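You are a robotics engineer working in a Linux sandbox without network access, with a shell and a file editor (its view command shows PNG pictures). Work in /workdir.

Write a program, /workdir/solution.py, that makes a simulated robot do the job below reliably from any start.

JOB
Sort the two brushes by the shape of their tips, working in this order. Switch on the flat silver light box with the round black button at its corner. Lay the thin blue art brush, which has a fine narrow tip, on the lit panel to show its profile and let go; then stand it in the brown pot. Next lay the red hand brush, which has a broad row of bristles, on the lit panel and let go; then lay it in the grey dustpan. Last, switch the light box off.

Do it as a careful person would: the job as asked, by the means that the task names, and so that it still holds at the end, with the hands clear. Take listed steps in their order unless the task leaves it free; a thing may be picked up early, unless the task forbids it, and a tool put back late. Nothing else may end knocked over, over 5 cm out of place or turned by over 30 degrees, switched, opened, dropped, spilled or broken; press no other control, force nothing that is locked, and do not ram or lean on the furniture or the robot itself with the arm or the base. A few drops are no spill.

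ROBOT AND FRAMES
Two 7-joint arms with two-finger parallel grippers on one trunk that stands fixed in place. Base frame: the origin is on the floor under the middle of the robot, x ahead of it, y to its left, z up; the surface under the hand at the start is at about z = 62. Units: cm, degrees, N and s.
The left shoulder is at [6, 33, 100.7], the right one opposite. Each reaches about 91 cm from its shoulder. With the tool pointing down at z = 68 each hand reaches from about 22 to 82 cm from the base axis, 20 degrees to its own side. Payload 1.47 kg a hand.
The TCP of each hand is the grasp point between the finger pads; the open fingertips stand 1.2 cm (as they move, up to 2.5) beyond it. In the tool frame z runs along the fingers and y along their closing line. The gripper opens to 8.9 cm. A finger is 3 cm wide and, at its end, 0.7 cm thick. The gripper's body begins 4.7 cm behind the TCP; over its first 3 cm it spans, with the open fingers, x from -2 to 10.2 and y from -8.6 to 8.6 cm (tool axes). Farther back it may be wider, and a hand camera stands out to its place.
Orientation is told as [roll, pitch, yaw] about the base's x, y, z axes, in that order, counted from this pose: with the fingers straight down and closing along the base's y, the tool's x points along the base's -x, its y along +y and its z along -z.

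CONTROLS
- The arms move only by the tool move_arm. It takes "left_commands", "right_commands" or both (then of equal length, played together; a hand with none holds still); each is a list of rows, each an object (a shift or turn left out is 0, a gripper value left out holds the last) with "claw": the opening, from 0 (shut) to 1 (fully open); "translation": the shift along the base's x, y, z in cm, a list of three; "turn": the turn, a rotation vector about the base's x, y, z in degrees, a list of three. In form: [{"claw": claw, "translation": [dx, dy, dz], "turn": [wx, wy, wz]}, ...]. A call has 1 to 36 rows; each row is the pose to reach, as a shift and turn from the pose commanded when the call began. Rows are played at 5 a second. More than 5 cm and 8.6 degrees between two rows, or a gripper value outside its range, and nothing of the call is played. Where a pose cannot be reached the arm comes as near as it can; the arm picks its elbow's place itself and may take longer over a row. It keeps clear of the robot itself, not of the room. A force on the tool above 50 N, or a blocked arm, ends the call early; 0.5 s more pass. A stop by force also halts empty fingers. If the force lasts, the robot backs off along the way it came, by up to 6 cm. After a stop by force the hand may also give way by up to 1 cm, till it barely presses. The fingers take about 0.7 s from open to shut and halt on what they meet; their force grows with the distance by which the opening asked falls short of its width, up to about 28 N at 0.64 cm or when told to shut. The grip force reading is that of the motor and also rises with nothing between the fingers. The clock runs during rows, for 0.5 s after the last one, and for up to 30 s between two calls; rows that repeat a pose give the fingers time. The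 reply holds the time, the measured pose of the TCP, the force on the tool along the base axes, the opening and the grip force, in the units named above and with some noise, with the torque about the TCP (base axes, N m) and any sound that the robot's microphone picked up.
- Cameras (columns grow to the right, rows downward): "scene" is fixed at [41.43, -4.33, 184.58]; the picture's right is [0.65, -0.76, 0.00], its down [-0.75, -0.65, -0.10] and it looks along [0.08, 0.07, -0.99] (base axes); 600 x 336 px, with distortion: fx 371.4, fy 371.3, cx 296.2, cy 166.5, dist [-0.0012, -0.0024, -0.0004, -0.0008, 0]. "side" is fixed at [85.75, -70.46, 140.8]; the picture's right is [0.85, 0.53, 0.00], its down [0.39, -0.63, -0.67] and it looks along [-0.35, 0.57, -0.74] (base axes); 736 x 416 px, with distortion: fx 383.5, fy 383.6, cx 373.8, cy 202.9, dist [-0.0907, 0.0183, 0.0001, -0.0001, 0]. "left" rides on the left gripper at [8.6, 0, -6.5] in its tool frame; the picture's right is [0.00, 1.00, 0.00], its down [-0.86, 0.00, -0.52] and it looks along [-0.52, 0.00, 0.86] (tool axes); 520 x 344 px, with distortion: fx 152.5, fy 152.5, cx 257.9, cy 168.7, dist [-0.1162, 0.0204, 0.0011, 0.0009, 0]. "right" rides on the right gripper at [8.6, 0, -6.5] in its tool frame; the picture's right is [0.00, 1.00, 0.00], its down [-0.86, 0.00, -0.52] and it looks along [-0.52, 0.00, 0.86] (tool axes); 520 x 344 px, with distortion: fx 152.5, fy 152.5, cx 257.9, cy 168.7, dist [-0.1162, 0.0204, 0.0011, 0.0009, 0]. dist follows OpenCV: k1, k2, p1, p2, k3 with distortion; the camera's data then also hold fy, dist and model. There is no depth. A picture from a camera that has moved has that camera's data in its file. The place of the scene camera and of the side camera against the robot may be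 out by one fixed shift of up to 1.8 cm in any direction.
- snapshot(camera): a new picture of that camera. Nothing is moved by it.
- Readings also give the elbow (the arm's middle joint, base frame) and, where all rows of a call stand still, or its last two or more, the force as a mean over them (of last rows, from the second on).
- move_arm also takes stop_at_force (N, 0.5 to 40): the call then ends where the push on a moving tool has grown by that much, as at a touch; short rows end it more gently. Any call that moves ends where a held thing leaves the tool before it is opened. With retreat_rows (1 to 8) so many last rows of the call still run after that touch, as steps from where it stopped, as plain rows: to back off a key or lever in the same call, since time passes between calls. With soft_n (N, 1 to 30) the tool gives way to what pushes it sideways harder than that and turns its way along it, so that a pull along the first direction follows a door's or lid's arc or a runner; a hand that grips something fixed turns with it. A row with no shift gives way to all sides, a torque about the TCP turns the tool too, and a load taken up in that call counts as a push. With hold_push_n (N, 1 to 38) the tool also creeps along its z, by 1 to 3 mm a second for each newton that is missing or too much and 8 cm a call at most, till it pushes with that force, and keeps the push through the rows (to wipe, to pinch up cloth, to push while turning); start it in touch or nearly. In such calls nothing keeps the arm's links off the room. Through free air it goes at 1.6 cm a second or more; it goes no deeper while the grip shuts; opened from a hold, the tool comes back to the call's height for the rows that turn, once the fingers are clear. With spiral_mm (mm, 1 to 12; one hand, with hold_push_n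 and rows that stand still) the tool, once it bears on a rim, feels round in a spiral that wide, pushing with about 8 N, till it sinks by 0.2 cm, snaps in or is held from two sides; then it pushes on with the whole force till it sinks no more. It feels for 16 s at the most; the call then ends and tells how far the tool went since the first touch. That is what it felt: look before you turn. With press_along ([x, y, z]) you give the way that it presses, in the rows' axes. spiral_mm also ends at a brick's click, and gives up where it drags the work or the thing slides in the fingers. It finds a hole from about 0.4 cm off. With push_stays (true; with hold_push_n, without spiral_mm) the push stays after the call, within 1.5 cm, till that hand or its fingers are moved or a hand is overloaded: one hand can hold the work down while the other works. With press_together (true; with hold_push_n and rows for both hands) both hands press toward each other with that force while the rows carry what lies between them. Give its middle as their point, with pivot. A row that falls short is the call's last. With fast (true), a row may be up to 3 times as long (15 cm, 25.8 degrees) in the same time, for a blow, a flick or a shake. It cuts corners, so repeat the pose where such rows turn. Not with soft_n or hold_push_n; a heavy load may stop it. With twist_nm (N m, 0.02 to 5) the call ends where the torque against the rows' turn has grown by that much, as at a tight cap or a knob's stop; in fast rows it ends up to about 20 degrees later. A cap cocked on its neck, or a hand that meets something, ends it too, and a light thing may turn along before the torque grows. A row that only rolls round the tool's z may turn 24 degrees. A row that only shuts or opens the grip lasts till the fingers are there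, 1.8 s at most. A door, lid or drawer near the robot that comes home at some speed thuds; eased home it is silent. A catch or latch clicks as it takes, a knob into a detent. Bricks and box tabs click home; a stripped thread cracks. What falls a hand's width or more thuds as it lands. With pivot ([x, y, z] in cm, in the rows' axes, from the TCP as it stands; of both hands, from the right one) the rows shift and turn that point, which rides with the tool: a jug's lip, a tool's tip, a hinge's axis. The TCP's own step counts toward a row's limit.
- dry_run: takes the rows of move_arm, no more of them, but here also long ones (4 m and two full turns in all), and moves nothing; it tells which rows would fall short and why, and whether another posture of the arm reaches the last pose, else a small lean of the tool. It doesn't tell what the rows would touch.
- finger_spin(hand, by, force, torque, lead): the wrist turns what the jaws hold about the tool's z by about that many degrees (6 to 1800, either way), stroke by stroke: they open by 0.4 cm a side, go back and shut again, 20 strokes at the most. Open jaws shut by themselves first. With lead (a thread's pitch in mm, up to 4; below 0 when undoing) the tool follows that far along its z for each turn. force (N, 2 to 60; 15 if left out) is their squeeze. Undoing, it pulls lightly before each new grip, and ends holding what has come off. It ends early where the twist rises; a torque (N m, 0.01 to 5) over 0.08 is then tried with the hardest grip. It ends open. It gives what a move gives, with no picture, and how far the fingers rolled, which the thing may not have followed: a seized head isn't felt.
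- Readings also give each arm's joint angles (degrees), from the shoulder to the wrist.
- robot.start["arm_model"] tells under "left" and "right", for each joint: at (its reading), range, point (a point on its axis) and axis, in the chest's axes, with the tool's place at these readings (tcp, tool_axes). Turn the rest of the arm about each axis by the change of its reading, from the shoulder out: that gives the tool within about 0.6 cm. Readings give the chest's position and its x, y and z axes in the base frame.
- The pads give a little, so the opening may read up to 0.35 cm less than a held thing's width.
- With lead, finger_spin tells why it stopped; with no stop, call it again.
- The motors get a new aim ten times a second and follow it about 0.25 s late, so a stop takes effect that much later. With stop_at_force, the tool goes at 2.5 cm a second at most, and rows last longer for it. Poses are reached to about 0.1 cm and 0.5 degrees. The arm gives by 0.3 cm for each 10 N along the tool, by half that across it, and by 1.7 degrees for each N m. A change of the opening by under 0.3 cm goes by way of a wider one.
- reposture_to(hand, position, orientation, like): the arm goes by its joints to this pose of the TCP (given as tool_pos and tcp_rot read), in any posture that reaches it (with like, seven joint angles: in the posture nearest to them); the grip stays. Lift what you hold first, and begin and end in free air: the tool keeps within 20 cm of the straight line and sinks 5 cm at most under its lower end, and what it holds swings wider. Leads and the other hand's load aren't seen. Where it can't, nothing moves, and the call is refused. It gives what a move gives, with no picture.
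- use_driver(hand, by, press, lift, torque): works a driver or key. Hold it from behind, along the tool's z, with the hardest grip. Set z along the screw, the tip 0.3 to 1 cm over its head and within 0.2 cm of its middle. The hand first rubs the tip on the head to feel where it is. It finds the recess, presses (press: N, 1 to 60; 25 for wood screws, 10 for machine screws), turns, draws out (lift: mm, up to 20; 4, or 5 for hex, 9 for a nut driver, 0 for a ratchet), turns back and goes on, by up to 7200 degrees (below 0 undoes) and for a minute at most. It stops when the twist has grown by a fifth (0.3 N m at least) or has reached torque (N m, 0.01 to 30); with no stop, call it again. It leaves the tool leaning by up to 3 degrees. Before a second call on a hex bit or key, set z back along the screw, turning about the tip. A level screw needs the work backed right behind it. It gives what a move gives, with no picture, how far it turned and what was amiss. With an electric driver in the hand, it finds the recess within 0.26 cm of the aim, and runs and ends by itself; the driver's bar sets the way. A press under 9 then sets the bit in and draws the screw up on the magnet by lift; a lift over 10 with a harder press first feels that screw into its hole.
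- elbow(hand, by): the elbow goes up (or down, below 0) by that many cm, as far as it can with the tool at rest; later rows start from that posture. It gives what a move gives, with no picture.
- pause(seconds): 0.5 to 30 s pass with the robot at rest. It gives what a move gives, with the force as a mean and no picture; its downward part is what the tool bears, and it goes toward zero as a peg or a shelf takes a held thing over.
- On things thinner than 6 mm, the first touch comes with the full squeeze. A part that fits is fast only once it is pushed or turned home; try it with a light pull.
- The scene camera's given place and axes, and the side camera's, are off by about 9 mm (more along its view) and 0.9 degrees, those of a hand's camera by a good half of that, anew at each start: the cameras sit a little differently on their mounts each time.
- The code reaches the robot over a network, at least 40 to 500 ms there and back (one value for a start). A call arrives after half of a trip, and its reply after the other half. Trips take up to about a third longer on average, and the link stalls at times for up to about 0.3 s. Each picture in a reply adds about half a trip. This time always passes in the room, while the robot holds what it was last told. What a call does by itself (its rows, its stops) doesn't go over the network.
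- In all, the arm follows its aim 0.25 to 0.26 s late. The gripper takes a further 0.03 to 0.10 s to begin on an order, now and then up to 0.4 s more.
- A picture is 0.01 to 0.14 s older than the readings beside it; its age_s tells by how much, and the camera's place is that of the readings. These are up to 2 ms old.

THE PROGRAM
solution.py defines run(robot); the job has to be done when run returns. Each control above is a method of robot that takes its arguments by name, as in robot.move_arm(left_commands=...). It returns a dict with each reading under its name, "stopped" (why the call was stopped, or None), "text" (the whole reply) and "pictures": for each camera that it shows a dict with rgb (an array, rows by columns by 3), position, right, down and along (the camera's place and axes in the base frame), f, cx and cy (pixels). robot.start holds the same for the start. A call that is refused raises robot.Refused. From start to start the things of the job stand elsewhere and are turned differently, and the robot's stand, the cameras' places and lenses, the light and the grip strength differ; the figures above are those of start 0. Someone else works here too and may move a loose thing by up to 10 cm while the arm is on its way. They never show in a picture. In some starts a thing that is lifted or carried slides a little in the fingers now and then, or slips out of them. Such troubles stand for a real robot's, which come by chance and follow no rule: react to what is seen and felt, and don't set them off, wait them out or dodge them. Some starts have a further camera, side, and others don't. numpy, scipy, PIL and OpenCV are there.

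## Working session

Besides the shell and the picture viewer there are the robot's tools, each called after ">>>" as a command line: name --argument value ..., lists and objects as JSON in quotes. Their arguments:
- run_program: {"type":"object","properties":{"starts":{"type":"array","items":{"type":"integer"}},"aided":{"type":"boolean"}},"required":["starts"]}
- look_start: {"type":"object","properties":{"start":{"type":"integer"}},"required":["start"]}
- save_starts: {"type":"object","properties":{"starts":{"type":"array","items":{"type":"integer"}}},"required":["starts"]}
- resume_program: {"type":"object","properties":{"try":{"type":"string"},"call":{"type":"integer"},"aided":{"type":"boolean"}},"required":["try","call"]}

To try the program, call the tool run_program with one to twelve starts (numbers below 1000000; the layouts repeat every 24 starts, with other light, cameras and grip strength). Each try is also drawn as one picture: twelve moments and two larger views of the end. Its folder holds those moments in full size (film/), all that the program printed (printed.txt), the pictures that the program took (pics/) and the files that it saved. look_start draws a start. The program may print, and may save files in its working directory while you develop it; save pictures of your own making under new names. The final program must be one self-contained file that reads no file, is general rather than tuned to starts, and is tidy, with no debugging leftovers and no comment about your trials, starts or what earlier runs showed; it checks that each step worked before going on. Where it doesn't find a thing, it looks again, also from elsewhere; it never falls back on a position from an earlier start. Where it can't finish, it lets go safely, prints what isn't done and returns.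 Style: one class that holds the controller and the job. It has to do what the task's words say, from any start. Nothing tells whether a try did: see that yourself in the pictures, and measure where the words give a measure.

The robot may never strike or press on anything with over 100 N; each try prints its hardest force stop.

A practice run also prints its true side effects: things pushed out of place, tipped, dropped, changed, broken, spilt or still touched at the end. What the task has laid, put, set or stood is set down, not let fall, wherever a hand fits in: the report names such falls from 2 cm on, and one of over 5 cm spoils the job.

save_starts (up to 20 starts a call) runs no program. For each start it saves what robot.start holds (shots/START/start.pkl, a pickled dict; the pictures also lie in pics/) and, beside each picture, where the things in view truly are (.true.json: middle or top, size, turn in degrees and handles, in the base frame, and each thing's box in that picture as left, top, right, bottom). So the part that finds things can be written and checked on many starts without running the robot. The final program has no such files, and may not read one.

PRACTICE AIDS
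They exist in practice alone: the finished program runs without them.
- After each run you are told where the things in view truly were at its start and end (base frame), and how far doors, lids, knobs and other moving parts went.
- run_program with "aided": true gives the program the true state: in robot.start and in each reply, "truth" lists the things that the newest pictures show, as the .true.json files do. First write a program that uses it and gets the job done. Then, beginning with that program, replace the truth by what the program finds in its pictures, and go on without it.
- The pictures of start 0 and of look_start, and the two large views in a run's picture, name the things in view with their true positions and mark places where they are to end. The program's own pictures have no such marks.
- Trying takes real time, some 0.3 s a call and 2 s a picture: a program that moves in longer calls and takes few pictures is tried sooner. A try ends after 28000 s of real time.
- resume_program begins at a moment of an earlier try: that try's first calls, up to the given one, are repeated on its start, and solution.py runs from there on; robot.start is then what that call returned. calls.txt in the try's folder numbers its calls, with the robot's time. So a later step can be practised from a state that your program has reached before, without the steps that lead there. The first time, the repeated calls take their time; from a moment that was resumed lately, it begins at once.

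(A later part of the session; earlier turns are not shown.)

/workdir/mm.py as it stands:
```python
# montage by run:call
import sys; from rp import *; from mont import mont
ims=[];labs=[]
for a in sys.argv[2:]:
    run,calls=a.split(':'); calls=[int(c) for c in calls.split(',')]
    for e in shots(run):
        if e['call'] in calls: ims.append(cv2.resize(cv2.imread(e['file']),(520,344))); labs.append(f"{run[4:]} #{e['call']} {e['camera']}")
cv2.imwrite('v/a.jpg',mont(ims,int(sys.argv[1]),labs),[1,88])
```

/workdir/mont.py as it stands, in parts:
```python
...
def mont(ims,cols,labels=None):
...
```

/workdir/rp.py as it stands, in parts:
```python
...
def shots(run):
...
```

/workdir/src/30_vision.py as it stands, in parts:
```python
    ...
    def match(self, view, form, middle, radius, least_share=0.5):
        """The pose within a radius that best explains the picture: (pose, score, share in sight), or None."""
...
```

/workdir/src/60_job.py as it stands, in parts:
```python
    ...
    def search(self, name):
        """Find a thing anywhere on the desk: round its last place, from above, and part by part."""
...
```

View /workdir/runs/045_start22/film.png

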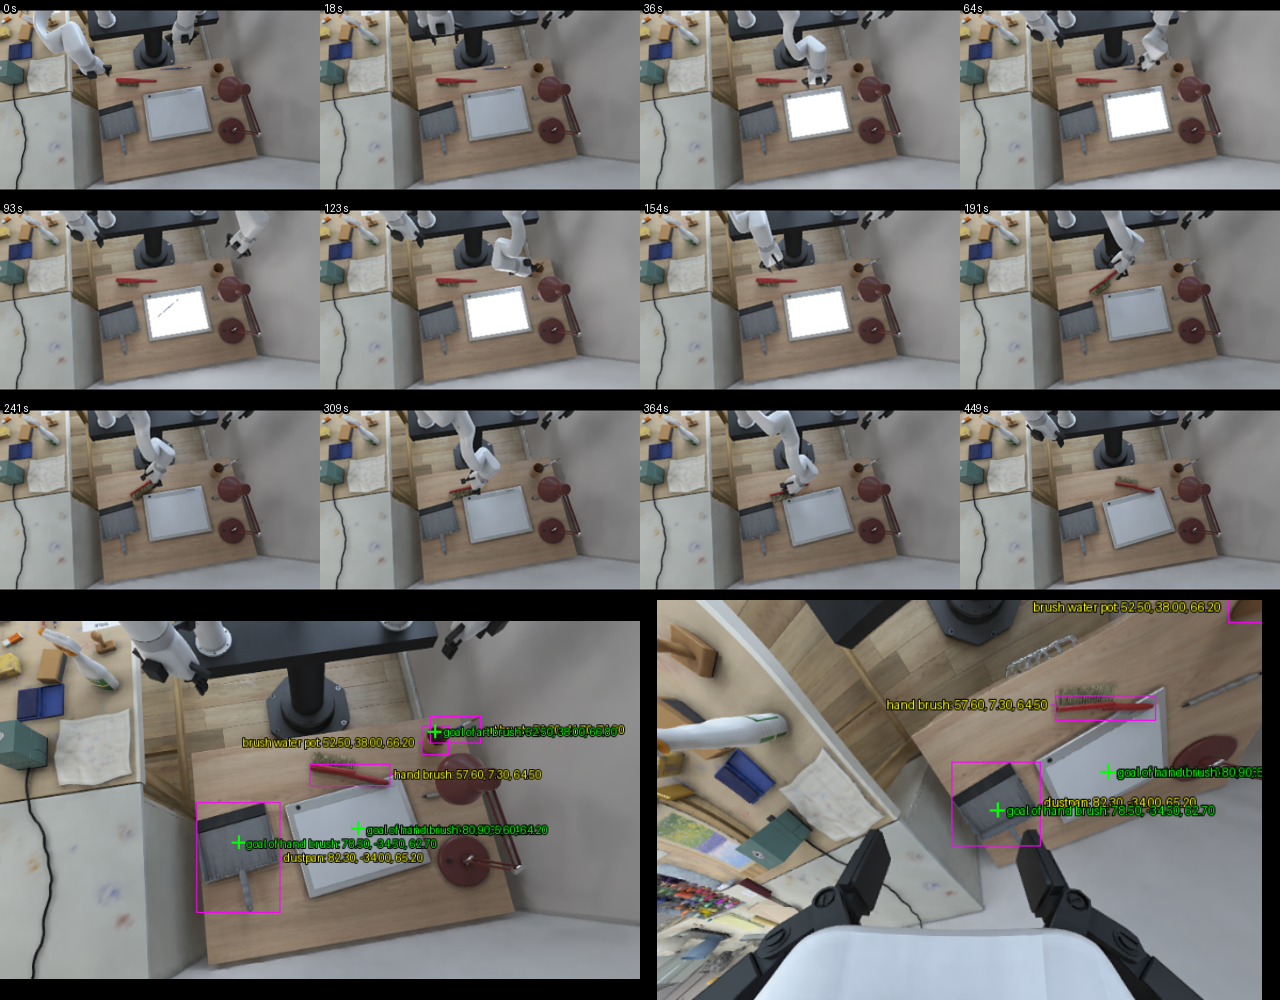

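```bash
cd /workdir && cat > t39.py <<'E'
import re,glob,sys
for f in sorted(glob.glob('runs/*/printed.txt')):
    if f<'runs/'+sys.argv[1]: continue
    L=open(f).read().splitlines(); form=None; plan=None; tr=''
    for i,l in enumerate(L):
        m=re.match(r'   hand brush: True (\[.*?\]) (.*?) ?d[\d.]+ sc .*?(err.*)?$',l)
        if m: form=m.group(2).strip(); pose=m.group(1); tr=m.group(3)
        if l.startswith("   plan_grasp ['hand brush'"): plan=re.search(r"'(left|right)', array\((.*?)\)",l)
        if "between_fingers" in l and 'hand brush' in l and 'True' in l and form and form!='brush on its back':
            mv=[x for x in L[i+1:i+5] if x.startswith('#')][:2]
            g=[re.search(r'p(\[.*?\]) .*F(\[.*?\]) w([\d.]+)',x) for x in mv]
            pre=[x for x in L[i-3:i] if ' move ' in x][-1]; p0=eval(re.search(r'p(\[.*?\])',pre).group(1))
            if all(g): print(f.split('/')[1][:3],f.split('start')[1].split('/')[0],mv[0].split()[0],form[13:],re.sub(' +',' ',pose),re.sub('[ ,]+',' ',plan.group(2)),(tr or '').replace('err ',''),'| dz %.1f'%(eval(g[0].group(1))[2]-p0[2]),g[0].group(2),g[0].group(3),'>',g[1].group(3),'TOUCH' if 'stopped' in pre else '')
E
python3 t39.py 020
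```

```text
035 20 #72 left [ 50.4 -3. 62. 270.6] [4.5 0. 4.6 0. 0. ] [-0.9 -0.1] -0 tilt 90 | dz 0.4 [-0.6, -3.8, 17.5] 2.72 > 1.67 
035 20 #83 left [ 47. -2.7 62. 269.3] [4.5 0. 2.8 0. 0. ] [-1.1  0.1] -1 tilt 90 | dz 0.1 [-1.8, -0.8, 2.9] 6.07 > 6.07 
035 20 #95 left [ 66.9 0. 64.2 269.9] [4.5 0. 2.8 0. 0. ] [-1.2  0.2] -0 tilt 90 | dz 0.0 [0.1, 0.3, 0.5] 6.09 > 6.09 
035 20 #106 left [ 66.8 -10.9 64.2 260.7] [4.5 0. 2.8 0. 0. ] [-1.   0.4] -1 tilt 90 | dz 0.0 [-1.4, 0.5, 2.8] 6.12 > 6.12 
035 21 #78 left [ 63.8 10.9 64.2 288.4] [ 5. -0. 3. 180. 15.] [-1.4  0.1] -2 tilt 90 | dz 0.1 [-1.2, -1.3, 2.1] 6.13 > 6.13 
035 21 #90 left [ 61.6 5.5 64.2 284.1] [ 4.5 0. 2.8 180. 0. ] [-1.4  0.4] -1 tilt 90 | dz 0.1 [-1.0, -0.3, 1.1] 6.12 > 6.12 
035 21 #102 left [ 47.6 -8.3 62. 320.7] [ 4.5 0. 4.6 180. 0. ] [-0.9 -0.5] -2 tilt 89 | dz 0.1 [2.6, 2.6, 0.6] 6.13 > 6.13 
035 4 #111 right [ 66. -32.6 62. 234.3] [4.5 0. 2.8 0. 0. ] [ 0.7 -1.2] 0 tilt 90 | dz 0.0 [-0.7, 0.2, -0.4] 6.11 > 6.11 
036 130 #66 left [ 45.5 4.8 62. 267.3] [ 4.5 0. 2.8 180. 0. ]  | dz 0.1 [0.5, -0.5, -0.1] 6.07 > 6.07 
036 130 #79 left [ 66.8 10. 64.2 269.7] [ 5. 0. 3. 0. -15.]  | dz 0.0 [-0.1, 0.1, -0.1] 6.07 > 6.07 
040 9 #104 right [ 59.5 -16.2 62. 296.3] [ 5.4 -0. 3.1 180. 25. ] [1.3 1.2] -1 tilt 90 | dz 0.0 [0.3, 0.2, -0.4] 6.13 > 6.13 
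040 9 #116 right [ 73.7 10.1 64.2 238.9] [ 5.4 -0. 3.1 180. 25. ] [1.4 0.2] -1 tilt 90 | dz 0.0 [-1.3, -0.7, 1.3] 6.16 > 6.16 
045 19 #81 left [ 48.9 -1.8 62. 273. ] [4.5 0. 2.8 0. 0. ] [-1.3  0.2] -1 tilt 90 | dz 0.1 [0.4, 0.4, 1.9] 6.09 > 6.09 
045 19 #92 left [ 50.6 -0.9 62. 276. ] [4.5 0. 4.6 0. 0. ] [-1.1  0. ] -1 tilt 90 | dz 0.7 [-3.5, -3.3, 13.6] 4.28 > 0.01 
045 19 #102 left [ 45. -1. 62. 276.3] [4.5 0. 2.8 0. 0. ] [-1.3  0.1] -1 tilt 90 | dz 0.0 [0.1, -0.3, 2.6] 6.13 > 6.13 
045 19 #115 left [ 65. 4.9 64.2 270.5] [ 4.5 0. 2.8 180. 0. ] [-1.   0.2] 1 tilt 90 | dz 0.0 [-0.4, -0.6, 1.5] 6.06 > 6.06 
045 19 #127 left [ 61.8 -3.1 64.2 314.6] [ 4. 0. 3. 180. -15.] [-0.7 -0.5] -0 tilt 90 | dz -0.1 [0.0, 0.7, -0.5] 6.13 > 6.13 
045 22 #75 right [ 53.3 -11.4 62. 297.7] [ 3.1 0. 4.9 180. -42. ] [1.3 0.4] -0 tilt 90 | dz 0.6 [-6.5, -1.5, 8.6] 1.97 > 1.63 
045 22 #84 right [ 56.1 -10.5 62. 295.8] [ 3.5 0. 5. 180. -30. ] [1.3 0.3] -1 tilt 104 | dz 0.9 [-1.8, 0.7, 13.9] 4.83 > 0.01 
045 22 #93 right [ 56.4 -10.8 62. 295.1] [ 3.5 0. 5. 180. -30. ] [1.3 0.3] -1 tilt 101 | dz 0.7 [0.4, -0.7, 8.6] 5.41 > 0.01 
045 22 #102 right [ 55.7 -11. 62. 296.9] [ 3.5 0. 5. 180. -30. ] [1.2 0.4] -0 tilt 98 | dz 0.5 [-3.3, -1.4, 9.9] 5.21 > 0.02 
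045 22 #111 right [ 57.7 -10.8 62. 276.4] [ 3.5 0. 5. 180. -30. ] [1.3 0.1] 0 tilt 90 | dz 0.7 [-15.0, -1.3, 18.9] 2.71 > 1.64 
045 22 #120 right [ 59.4 -10.7 62. 275.2] [ 3.5 0. 5. 180. -30. ] [1.3 0.1] 0 tilt 90 | dz 0.9 [-3.5, 0.5, 14.0] 4.45 > 0.03 
045 22 #129 right [ 60.3 -10.6 62. 273.5] [ 3.5 0. 5. 180. -30. ] [1.3 0. ] 1 tilt 90 | dz 1.4 [-7.6, -1.7, 13.7] 0.01 > 8.87 
045 22 #139 right [ 58.9 -10.5 62. 279.5] [ 3.1 0. 4.9 180. -42. ] [1.4 0.1] -1 tilt 90 | dz 0.6 [-5.9, -2.4, 6.6] 1.88 > 1.65 
045 22 #154 right [ 61.1 -10.6 62. 279. ] [ 3.1 0. 4.9 180. -42. ] [ 1.3 -0.2] -1 tilt 98 | dz 0.3 [-10.9, -1.3, 11.7] 1.92 > 1.72 
045 33 #65 left [ 49.6 6.5 62. 279.4] [ 4.5 0. 4.6 180. 0. ] [-1.  -0.2] -1 tilt 90 | dz 0.6 [1.8, 1.8, 6.4] 2.39 > 1.63 
045 33 #75 left [ 45.8 5.5 62. 280.5] [ 4.5 0. 2.8 180. 0. ] [-1.  -0.2] -1 tilt 90 | dz 0.0 [-0.4, -0.2, 0.4] 6.08 > 6.08 
045 33 #91 left [ 64.3 6.8 64.2 269.2] [ 4.5 0. 2.8 180. 0. ] [-1.2  0. ] -1 tilt 90 | dz 0.1 [-1.0, -1.8, 1.9] 6.08 > 6.08 
045 33 #105 left [ 60.6 -0.1 64.2 312.8] [ 4. 0. 3. 180. -15.] [-0.9 -0.5] -0 tilt 90 | dz 0.0 [1.0, -0.5, 0.4] 6.07 > 6.07 
045 4 #71 left [ 55.5 -0.4 62. 271.3] [ 5. 0. 4.8 0. -15. ] [-1.2 -0. ] -1 tilt 90 | dz 0.6 [-1.1, 0.3, 9.8] 4.62 > 0.01 
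045 4 #81 left [ 55.7 0.7 62. 270.6] [ 5. -0. 4.8 180. 15. ] [-1.2  0.6] 1 tilt 90 | dz 0.7 [-1.7, -0.7, 10.8] 5.01 > 0.0 
045 4 #93 left [ 55.5 0.3 62. 270.7] [ 5. 0. 4.8 0. -15. ] [-1.2  0. ] -0 tilt 90 | dz 0.7 [-1.7, -1.1, 10.5] 4.91 > 0.0 
045 4 #106 left [ 55.2 1.1 62. 269.3] [ 5. -0. 4.8 180. 15. ] [-1.3  0.5] 1 tilt 90 | dz 0.7 [-2.6, -1.1, 12.3] 4.82 > 0.0 
045 4 #116 left [ 53.7 1.3 62. 266.4] [ 5. -0. 3. 180. 15.] [-1.2  0.5] 1 tilt 90 | dz 0.0 [0.4, -0.4, 1.9] 6.08 > 6.08 
045 4 #132 right [69.6 0.8 64.2 83. ] [ 3.5 0. 3.2 180. -30. ] [-1.3 -0.9] 173 tilt 90 | dz 0.3 [1.5, 0.4, 3.3] 2.46 > 2.4 
045 4 #176 left [ 66.9 1.5 64.2 270.7] [4.5 0. 2.8 0. 0. ] [-1.4 -0.1] -0 tilt 90 | dz 0.1 [1.4, -0.2, 2.8] 6.11 > 6.11 
045 4 #214 left [ 69.3 -5.4 64.2 251.3] [4.5 0. 2.8 0. 0. ] [-1.2  0.1] -1 tilt 90 | dz 0.1 [0.2, 0.9, 0.2] 6.1 > 6.1 
045 46 #69 right [ 51.1 -7.2 62. 313.7] [ 3.1 0. 3.1 180. -42. ] [1.3 0.5] -0 tilt 106 | dz 0.1 [-1.2, 0.7, 0.3] 6.11 > 6.11 
045 46 #82 right [69.1 4.9 64.2 74.8] [ 3.1 0. 3.1 180. -42. ] [-1.1  0.5] -0 tilt 90 | dz 0.1 [0.0, 0.2, 0.2] 6.12 > 6.12 
045 46 #98 right [72.6 -2.6 64.2 22.5] [ 3.5 0. 3.2 180. -30. ] [-0.3  1.2] -1 tilt 90 | dz 0.0 [0.2, -0.7, 2.1] 6.13 > 6.13 
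045 5 #102 right [ 60.4 -20.6 62. 59.9] [ 3.5 0. 3.2 180. -30. ] [-0.3  1.9] -2 tilt 90 | dz 0.1 [0.4, -0.7, 2.1] 6.16 > 6.16 
045 9 #68 right [ 44.8 7.1 62. 338.4] [ 4.5 0. 2.8 180. 0. ] [-0.1  1.1] -2 tilt 93 | dz 0.0 [-1.4, 0.1, 2.5] 6.18 > 6.1 
045 9 #83 right [64.7 7.2 64.2 91.3] [ 3.5 0. 3.2 180. -30. ] [-1.4 -0.3] -1 tilt 90 | dz 0.1 [-0.7, -0.2, 1.8] 6.09 > 6.09 
045 9 #94 right [ 72.4 -28.3 62. 24.5] [ 4. 0. 3. 180. -15.] [-1.   1.2] -0 tilt 90 | dz 0.1 [0.4, 0.6, 0.9] 6.15 > 6.15 
```

```bash
cd /workdir && python3 mm.py 3 045_start22:68,71,74,78,83,92,110,138,157 && cat fz3.out
```

```text
(no output)
```

View /workdir/v/a.jpg

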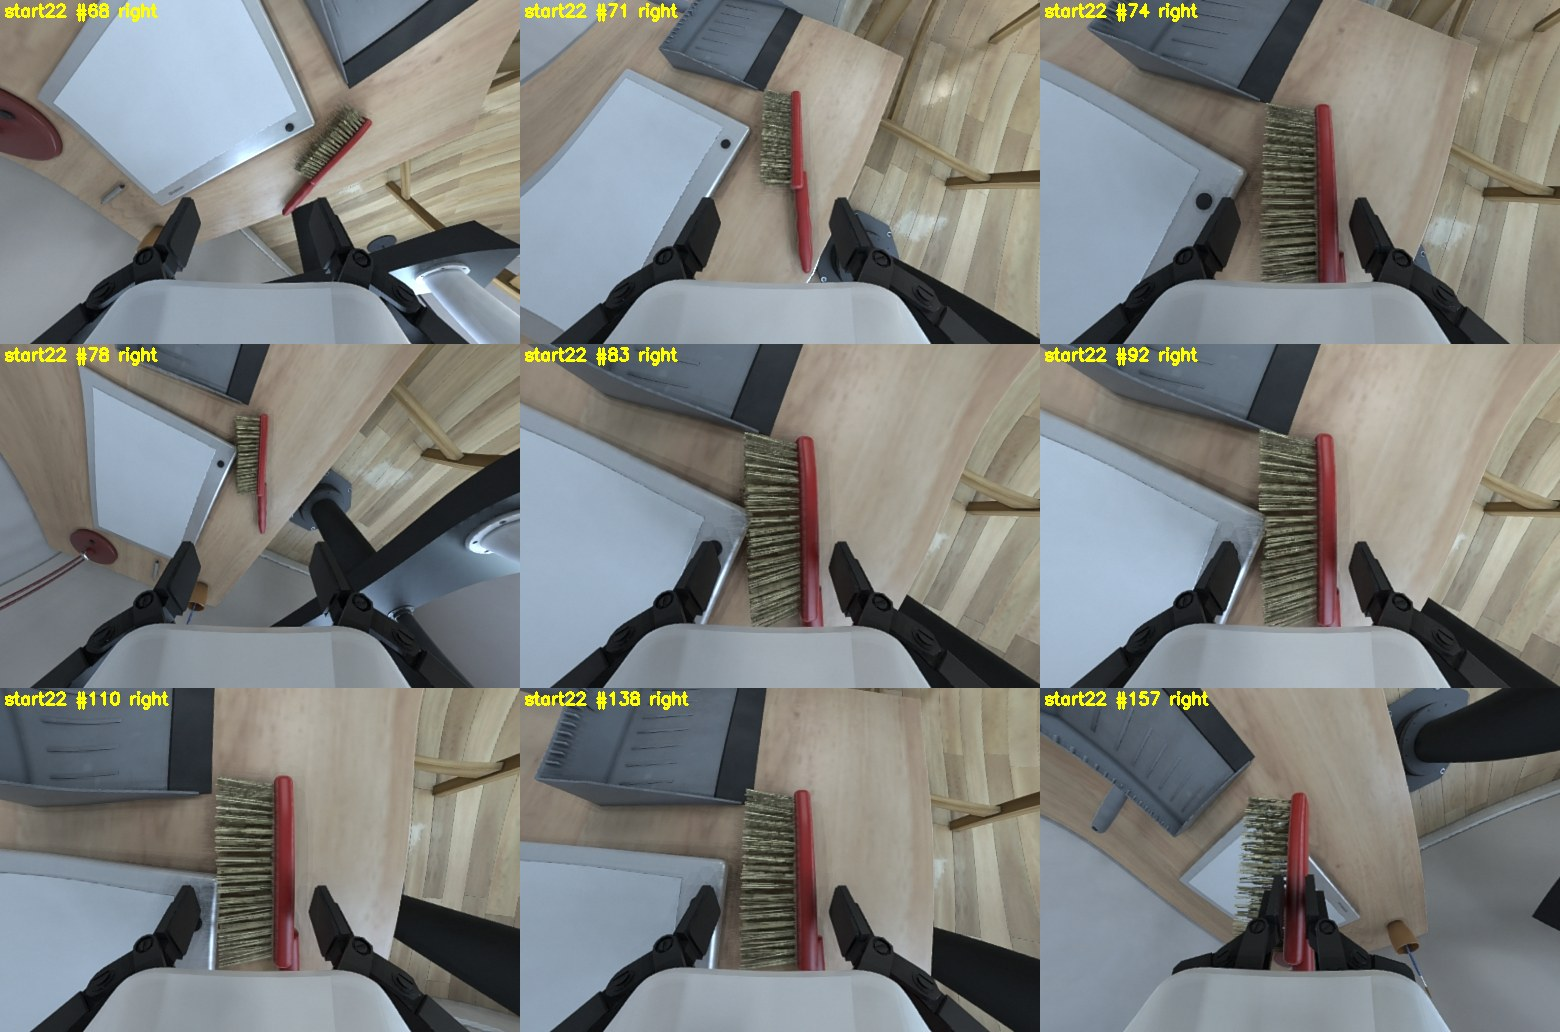

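```bash
cd /workdir && for s in 19 32; do echo == $s; grep -n 'SLIP\|glow\|Setback\|heard' runs/045_start$s/printed.txt | cut -c1-60,150-260; done; echo == 4; awk '/^#116 /{f=1} f' runs/045_start4/printed.txt | grep -v '^   pot\|^   dustpan: False\| move \| elbo ' | cut -c1-170 | head -90
```

```text
== 19
28:   glow [] -> 0.9460469484329224  (0.0s)
30:#15 move l t38 p[58.21, -11.73, 66.67] r[-0.1, 0.0, 45.1]force on the tool changed by as much as was asked; the commanded pose now l heard: click
33:   glow [] -> 1.7137267589569092  (0.0s)
137:Setback: the hand brush is not in the fingers
157:#83 move r t249 p[62.17, -3.84, 71.16] r[-0.4, -0.3, -89
159:SLIP at [ 57.4  -4.7  70.3 -88.5   0.2] edge 19.8 pot [5
160:Setback: the hand brush is not in the fingers
176:Setback: the hand brush is not in the fingers
178:Setback: the right arm fell short
225:SLIP at [  65.1   -6.8   71.8 -214.8    0.1] edge 27.5 p
226:Setback: the hand brush is not in the fingers
265:   glow [] -> 0.9114477038383484  (0.0s)
267:#143 move l t418 p[58.06, -11.65, 66.67] r[-0.2, -0.3, 3): the force on the tool changed by as much as was asked; the commanded pose now l heard: click
270:   glow [] -> 1.6487364768981934  (0.0s)
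271:Setback: the light box did not switch
277:   glow [] -> 1.6716210842132568  (0.0s)
279:#150 move l t431 p[58.01, -11.55, 66.66] r[-0.1, 0.1, 30: the force on the tool changed by as much as was asked; the commanded pose now l heard: click
282:   glow [] -> 0.9061993956565857  (0.0s)
== 32
26:   glow [] -> 0.9430774450302124  (0.0s)
28:#13 move r t28 p[63.17, -6.61, 66.65] r[0.1, 0.0, -15.0] e force on the tool changed by as much as was asked; the commanded pose now  heard: click
31:   glow [] -> 1.8222529888153076  (0.0s)
119:SLIP at [  53.7   -5.4   73.4 -273.8   25. ] edge 11.1 p
120:Setback: the hand brush is not in the fingers
146:Setback: the hand brush is not between the fingers
165:#83 move r t236 p[70.81, 1.34, 75.84] r[-0.2, 30.1, -104
197:SLIP at [ 66.  -28.1  74.  -50.1 -15. ] edge 23.4 pot [5
198:Setback: the hand brush is not in the fingers
224:Setback: no way to bring the hand brush to the light box
232:Setback: no way to bring the hand brush to the light box
250:   glow [] -> 1.0231770277023315  (0.0s)
252:#129 move r t342 p[63.3, -6.33, 66.65] r[0.0, 0.2, 60.3]he force on the tool changed by as much as was asked; the commanded pose now  heard: click
255:   glow [] -> 1.6880264282226562  (0.0s)
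256:Setback: the light box did not switch
262:   glow [] -> 1.677504539489746  (0.0s)
264:#136 move r t353 p[63.15, -6.42, 66.65] r[0.0, 0.1, 59.8the force on the tool changed by as much as was asked; the commanded pose now  heard: click
267:   glow [] -> 1.000688910484314  (0.0s)
== 4
   out_of_balance ['right'] -> False  (0.0s)
   plan_ending ['light box'] -> (np.float64(6.21883423145203), array([ 70.2,  -2.9,  67.2, 449.9,  15. ]))  (0.8s)
   set_down [] -> -0.14877757702902272  (0.0s)
#122 snap right
   hand brush: True [ 69.4   1.6  64.2 269.9] brush on its left d0.7 sc [0, (0.77, 1.0), (1.0, 1.0), (0.85, 1.0)] err [-1.5 -0.1] -0 tilt 90
   panel_has_moved [] -> False  (0.0s)
   plan_grasp ['hand brush', 'dustpan'] -> (np.float64(5.6848857184797215), 'right', array([  5.,   0.,   3.,   0., -15.]), 0)  (0.3s)
   plan_grasp ['hand brush', 'dustpan'] -> (np.float64(5.6848857184797215), 'right', array([  5.,   0.,   3.,   0., -15.]), 0)  (0.3s)
#125 snap right
   hand brush: True [69.6  0.9 64.2 83.1] brush on its right d0.6 sc [(0.53, 0.75), (0.76, 1.0), (0.97, 0.97), (0.99, 1.0)] err [-1.3 -0.8] 173 tilt 90
   plan_grasp ['hand brush', 'dustpan'] -> (np.float64(6.670839320311675), 'right', array([  3.5,   0. ,   3.2, 180. , -30. ]), 0)  (0.4s)
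#128 snap right
   hand brush: True [69.6  0.8 64.2 83. ] brush on its right d0.6 sc [0, (0.75, 1.0), (0.97, 1.0), (0.98, 1.0)] err [-1.3 -0.9] 173 tilt 90
#131 snap right
   between_fingers ['right', 'hand brush'] -> True  (0.0s)
   out_of_balance ['right'] -> True  (0.0s)
   set_down [] -> 0.20999999999999375  (0.0s)
Setback: the hand brush was taken by its end
#139 snap right
   hand brush: True [71.2  6.6 64.2 94.2] brush on its back d0.9 sc [0, (0.77, 1.0), (0.72, 1.0), (0.66, 1.0)] err [2.9 5. ] -177 tilt 90
   plan_grasp ['hand brush', 'dustpan'] -> (np.float64(11.747719071872327), 'right', array([  3.3,   0. ,   3.8, 180. , -30. ]), -25)  (0.5s)
   plan_grasp ['hand brush', 'light box'] -> (np.float64(10.559821043336374), 'left', array([  4.5,   0. ,   3.4, 180. ,   0. ]), 0)  (1.9s)
   plan_grasp ['hand brush', 'dustpan'] -> (np.float64(11.747719071872327), 'right', array([  3.3,   0. ,   3.8, 180. , -30. ]), -25)  (0.5s)
#141 snap right
   hand brush: True [67.   0.6 64.2 83.1] brush on its right d0.7 sc [0, (0.74, 1.0), (0.95, 0.99), (0.99, 1.0)] err [-1.3 -1. ] 172 tilt 90
   plan_grasp ['hand brush', 'dustpan'] -> (np.float64(5.0604037833487965), 'right', array([ 4.,  0.,  3.,  0., 15.]), 0)  (0.5s)
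#144 snap right
   hand brush: True [ 67.2   3.   64.2 271.1] brush on its left d0.7 sc [0, (0.79, 0.98), (0.87, 0.96), (0.85, 0.87)] err [-1.1  1.4] 0 tilt 90
   plan_grasp ['hand brush', 'dustpan'] -> (np.float64(5.303316455019694), 'right', array([4.5, 0. , 2.8, 0. , 0. ]), 0)  (0.3s)
#148 snap right
   hand brush: True [67.1  0.5 64.2 84.5] brush on its right d0.7 sc [(0.5, 0.71), (0.7, 0.92), (0.92, 0.97), (0.97, 0.97)] err [-1.2 -1.1] 173 tilt 90
   plan_grasp ['hand brush', 'dustpan'] -> (np.float64(5.077916241038592), 'right', array([ 4.,  0.,  3.,  0., 15.]), 0)  (0.5s)
#151 snap right
   hand brush: True [ 67.2   2.3  64.2 271.1] brush on its left d0.8 sc [0, (0.8, 0.98), (0.89, 0.91), (0.86, 0.87)] err [-1.1  0.7] 0 tilt 90
Setback: the hand brush was not seen to lie still
   plan_grasp ['hand brush', 'dustpan'] -> (np.float64(5.150357685961188), 'right', array([4.5, 0. , 2.8, 0. , 0. ]), 0)  (0.3s)
   plan_grasp ['hand brush', 'dustpan'] -> (np.float64(5.150357685961188), 'right', array([4.5, 0. , 2.8, 0. , 0. ]), 0)  (0.3s)
#154 snap right
   hand brush: True [67.1  0.2 64.2 84.3] brush on its right d0.7 sc [(0.51, 0.68), 0, (0.89, 0.9), (0.94, 0.96)] err [-1.2 -1.4] 173 tilt 90
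   plan_grasp ['hand brush', 'dustpan'] -> (np.float64(5.035349915955246), 'right', array([ 4.,  0.,  3.,  0., 15.]), 0)  (0.4s)
#157 snap right
   hand brush: True [ 67.2   2.2  64.2 271.2] brush on its left d0.7 sc [0, (0.8, 0.99), (0.91, 0.93), (0.86, 0.87)] err [-1.1  0.6] 0 tilt 90
   plan_grasp ['hand brush', 'dustpan'] -> (np.float64(5.145961968404105), 'right', array([4.5, 0. , 2.8, 0. , 0. ]), 0)  (0.3s)
#160 snap right
   hand brush: True [67.1  0.2 64.2 84.5] brush on its right d0.7 sc [(0.5, 0.68), (0.68, 0.92), (0.89, 0.9), (0.94, 0.94)] err [-1.2 -1.4] 173 tilt 90
   plan_grasp ['hand brush', 'dustpan'] -> (np.float64(5.035868467014819), 'right', array([ 4.,  0.,  3.,  0., 15.]), 0)  (0.5s)
#163 snap right
   hand brush: True [ 67.2   2.3  64.2 271. ] brush on its left d0.7 sc [0, (0.81, 0.99), (0.91, 0.93), (0.84, 0.87)] err [-1.1  0.7] 0 tilt 90
Setback: the hand brush was not seen to lie still
   plan_grasp ['hand brush', 'dustpan'] -> (np.float64(5.167183040944885), 'right', array([4.5, 0. , 2.8, 0. , 0. ]), 0)  (0.3s)
   plan_grasp ['hand brush', 'dustpan'] -> (np.float64(5.167183040944885), 'right', array([4.5, 0. , 2.8, 0. , 0. ]), 0)  (0.3s)
#166 snap right
   hand brush: True [67.1  0.2 64.2 84.7] brush on its right d0.7 sc [(0.5, 0.69), (0.7, 0.92), (0.88, 0.9), (0.94, 0.95)] err [-1.2 -1.4] 174 tilt 90
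   plan_grasp ['hand brush', 'dustpan'] -> (np.float64(5.024500754393987), 'right', array([ 4.,  0.,  3.,  0., 15.]), 0)  (0.4s)
#169 snap right
   hand brush: True [ 67.1   2.4  64.2 270.8] brush on its left d0.7 sc [0, (0.81, 0.99), (0.9, 0.94), (0.84, 0.87)] err [-1.2  0.8] -0 tilt 90
   plan_grasp ['hand brush', 'dustpan'] -> (np.float64(5.1423440637036695), 'right', array([4.5, 0. , 2.8, 0. , 0. ]), 0)  (0.3s)
#172 snap right
   hand brush: True [ 66.9   1.5  64.2 270.7] brush on its left d0.8 sc [(0.52, 0.71), 0, (0.88, 0.9), (0.86, 0.95)] err [-1.4 -0.1] -0 tilt 90
#175 snap right
   between_fingers ['right', 'hand brush'] -> True  (0.0s)
   out_of_balance ['right'] -> False  (0.0s)
   plan_ending ['dustpan'] -> (np.float64(4.411443844193932), array([ 62. , -31.6,  65.1, 146.2,   0. ]))  (0.1s)
SLIP at [  67.7  -11.5   71.4 -112.8    0.1] edge 23.7 pot [53.6 37.1] w 0.0
Setback: the hand brush is not in the fingers
#181 snap right
   hand brush: True [69.2 -5.9 64.2 66.3] brush on its right d0.7 sc [(0.58, 1.0), (0.75, 1.0), (0.59, 1.0), (1.0, 1.0)] err [-1.3 -0.4] 174 tilt 90
   plan_grasp ['hand brush', 'dustpan'] -> (np.float64(4.761188643599424), 'right', array([ 4.,  0.,  3.,  0., 15.]), 0)  (0.3s)
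   plan_grasp ['hand brush', 'dustpan'] -> (np.float64(4.761188643599424), 'right', array([ 4.,  0.,  3.,  0., 15.]), 0)  (0.3s)
#185 snap right
   hand brush: True [ 70.   -3.6  64.2 252.7] brush on its left d0.7 sc [0, (0.74, 1.0), (0.85, 0.96), (0.83, 0.84)] err [-0.5  1.9] 1 tilt 90
   plan_grasp ['hand brush', 'dustpan'] -> (np.float64(4.702614043156924), 'right', array([4.5, 0. , 2.8, 0. , 0. ]), 0)  (0.2s)
#189 snap right
   hand brush: True [69.  -6.  64.2 64.5] brush on its right d0.7 sc [(0.5, 0.73), (0.79, 0.92), (0.95, 0.97), (0.97, 0.97)] err [-1.5 -0.5] 173 tilt 90
   plan_grasp ['hand brush', 'dustpan'] -> (np.float64(4.7402463844413205), 'right', array([ 4.,  0.,  3.,  0., 15.]), 0)  (0.3s)
#193 snap right
   hand brush: True [ 69.8  -3.7  64.2 252.4] brush on its left d0.7 sc [0, (0.75, 1.0), (0.85, 0.96), (0.83, 0.87)] err [-0.7  1.8] 0 tilt 90
   plan_grasp ['hand brush', 'dustpan'] -> (np.float64(4.6703237505109705), 'right', array([4.5, 0. , 2.8, 0. , 0. ]), 0)  (0.2s)
#196 snap right
   hand brush: True [69.  -6.1 64.2 64.9] brush on its right d0.7 sc [(0.5, 0.72), (0.81, 0.92), (0.93, 0.97), (0.97, 0.97)] err [-1.5 -0.6] 173 tilt 90
Setback: the hand brush was not seen to lie still
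   plan_grasp ['hand brush', 'dustpan'] -> (np.float64(4.729715470941846), 'right', array([ 4.,  0.,  3.,  0., 15.]), 0)  (0.3s)
   plan_grasp ['hand brush', 'dustpan'] -> (np.float64(4.729715470941846), 'right', array([ 4.,  0.,  3.,  0., 15.]), 0)  (0.3s)
#200 snap right
   hand brush: True [ 69.7  -4.   64.2 252.5] brush on its left d0.7 sc [0, (0.75, 1.0), (0.85, 0.95), (0.82, 0.84)] err [-0.8  1.5] 1 tilt 90
   plan_grasp ['hand brush', 'dustpan'] -> (np.float64(4.641139043306169), 'right', array([4.5, 0. , 2.8, 0. , 0. ]), 0)  (0.2s)
#203 snap right
   hand brush: True [69.  -6.2 64.2 65.2] brush on its right d0.7 sc [(0.51, 0.72), (0.79, 0.92), (0.89, 0.9), (0.96, 0.97)] err [-1.5 -0.7] 173 tilt 90
   plan_grasp ['hand brush', 'dustpan'] -> (np.float64(4.716013313908158), 'right', array([ 4.,  0.,  3.,  0., 15.]), 0)  (0.3s)
#207 snap right
```

```bash
cd /workdir && cat > t40.py <<'E'
import sys; from rp import *; from mont import mont
ims=[];labs=[]
for a in sys.argv[1:]:
  run,calls=a.split(':'); calls=[int(c) for c in calls.split(',')]
  for e in shots(run):
    if e['call'] in calls:
        B,v,p=e['make']()
        im=p['rgb'][...,::-1]
        r,b=[((v['maps'][k]+1)*127).astype(np.uint8) for k in ('red','bristly')]
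        for x in (im,np.dstack([0*r,b,r])):
            ims.append(cv2.resize(x[0:260,150:370],None,fx=1.6,fy=1.6)); labs.append(f"{run[9:]} #{e['call']}")
cv2.imwrite('v/a.jpg',mont(ims,4,labs),[1,90])
E
python3 t40.py 045_start4:122,125,139,148,151,181
```

```text
(no output)
```

View /workdir/v/a.jpg

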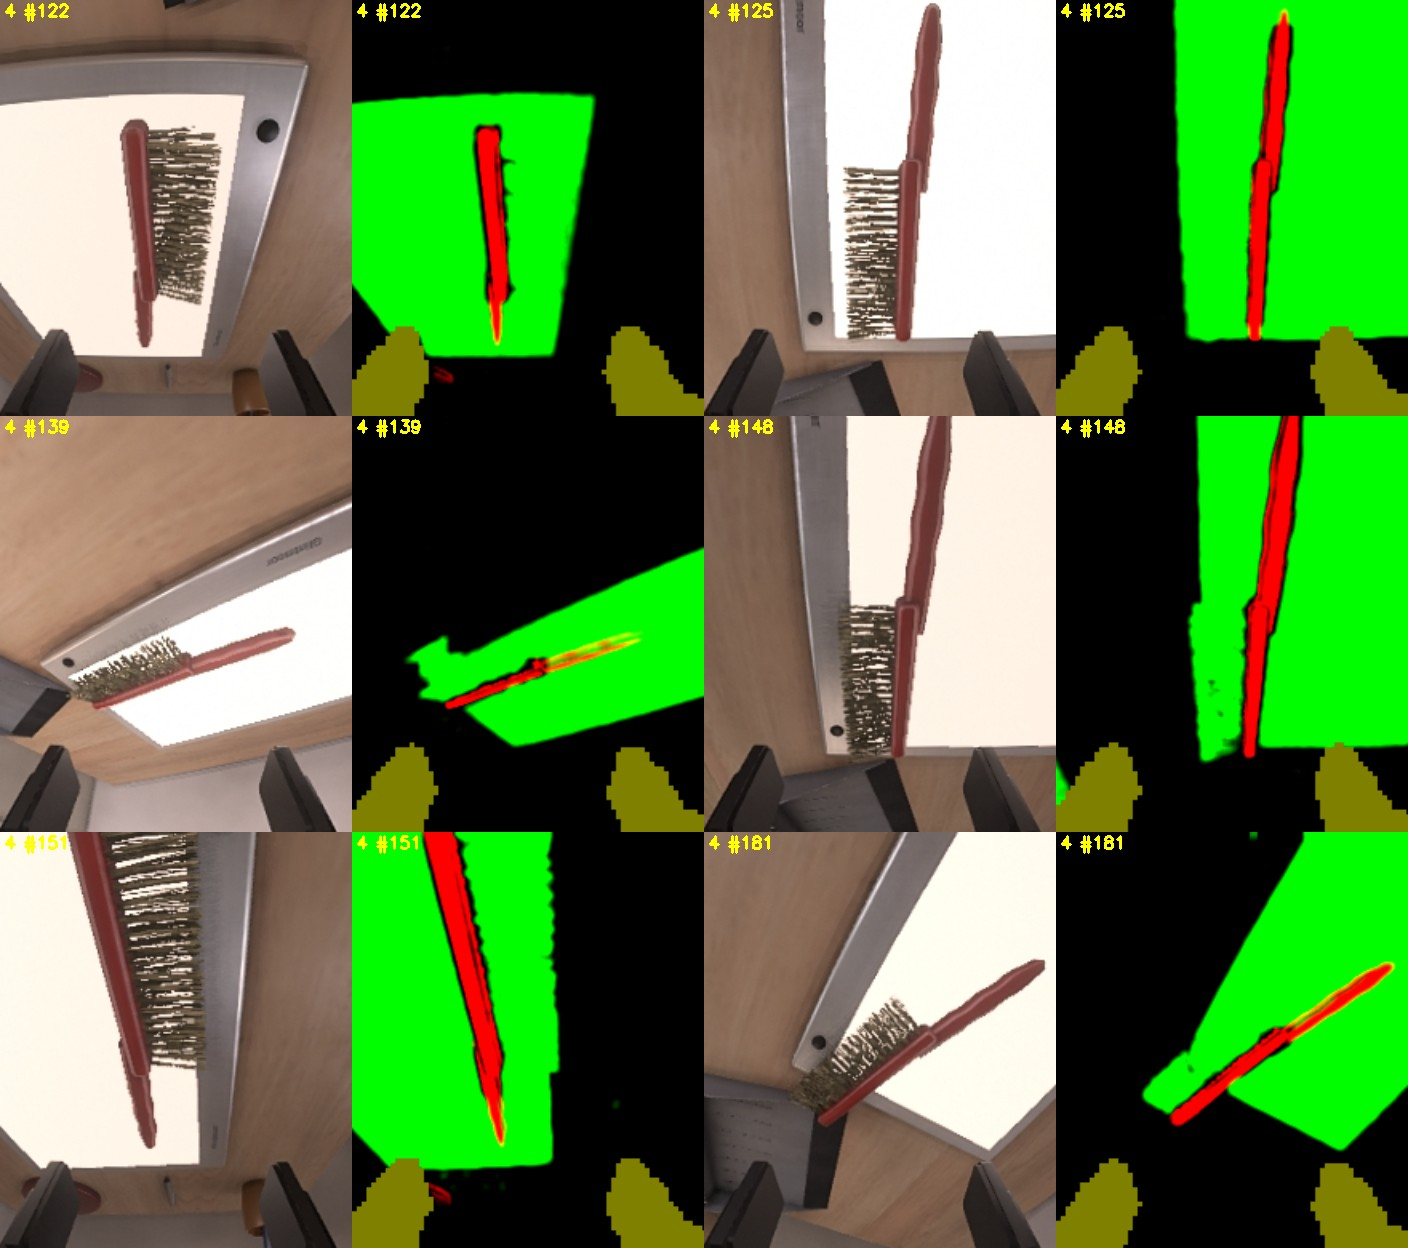

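```bash
cd /workdir && head -30 eh.py; echo ----; head -30 ef.py; echo ---; cat fz3.out
```

```text
import sys; from rp import *
rng=np.random.default_rng(0)
for run in runs(sys.argv[1:]):
    for e in shots(run):
        if 'between_fingers' not in e['why']: continue
        B,v,p=e['make'](); o=B.pose(e['camera'])
        name=min(('art brush','hand brush'),key=lambda n:np.linalg.norm(o[:2]-B.things[n][:2]))
        if name=='art brush': continue
        P=B.things[name].copy()
        least,*_,parts=B.shapes[B.form[name]]
        def sc(P):
            s,sh=B.agreement(v,parts,B.compose(P,B.grid([-1,0,1],np.linspace(-.8,.8,9),0,np.linspace(-3,3,5)))); i=s.argmax(); return s[i]/sh[i], sh[i]
        al=[sc(B.compose(P,[d,0,0,0]))[0] for d in range(-10,11,2)]
        rs=sorted(sc(B.compose(P,[*(rng.uniform(5,10)*B.heading(rng.uniform(0,360))),rng.uniform(-15,15)]))[0] for k in range(40))
        print(run[-12:],e['call'],B.form[name][:18].ljust(18),'sh %.2f'%sc(P)[1],' '.join('%.2f'%a for a in al),'| rnd',' '.join('%.2f'%a for a in rs[-4:]))
----
# forms of the hand brush on recorded runs
import sys; from rp import *
name='hand brush'; F=M.FORMS[name]; rows=[]; seen=set()
for run in runs(sys.argv[1:]):
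    for e in shots(run):
        if e['state']['held']==name or e['camera']=='scene' and e['call']<10: continue
        T=true_pose(e,name)
        if T is None or name not in e['state']['things'] or 'desk' not in e['state']['things']: continue
        o=np.array(e['readings'].get(e['camera']+'_tool_pos',[0,0,0])); key=(run,e['camera'],*np.round(o/3),*np.round(T[:2]))
        if key in seen or np.linalg.norm(o[:2]-T[:2])>14 or o[2]<T[2]+8: continue
        seen.add(key)
        B,v,p=e['make'](); B.things[name]=np.array([T[0]+2,T[1]-3,62,0]); out=[]
        for f in F:
            h=B.spot(v,name,f,13,0.45); out.append(h)
        if not any(out): print(run,e['call'],T[4],'NONE'); continue
        k=max(range(4),key=lambda i:-9 if not out[i] else out[i][1]-0.05*0.7/out[i][2]**3); h=out[k]
        err=B.to_local(np.array([T[0],T[1],T[2],T[3]]),h[0][:3])
        ok=(k==0 and T[4]<30) or (k==1 and T[4]>150) or (k>1 and 60<T[4]<130)
        print(run[4:],e['call'],f'tilt {T[4]:.0f}',k,'' if ok else 'WRONG',err,f'{B.wrap(h[0][3]-T[3]):.0f}',[(round(x[1],2),round(x[2],2)) if x else 0 for x in out])
---
```

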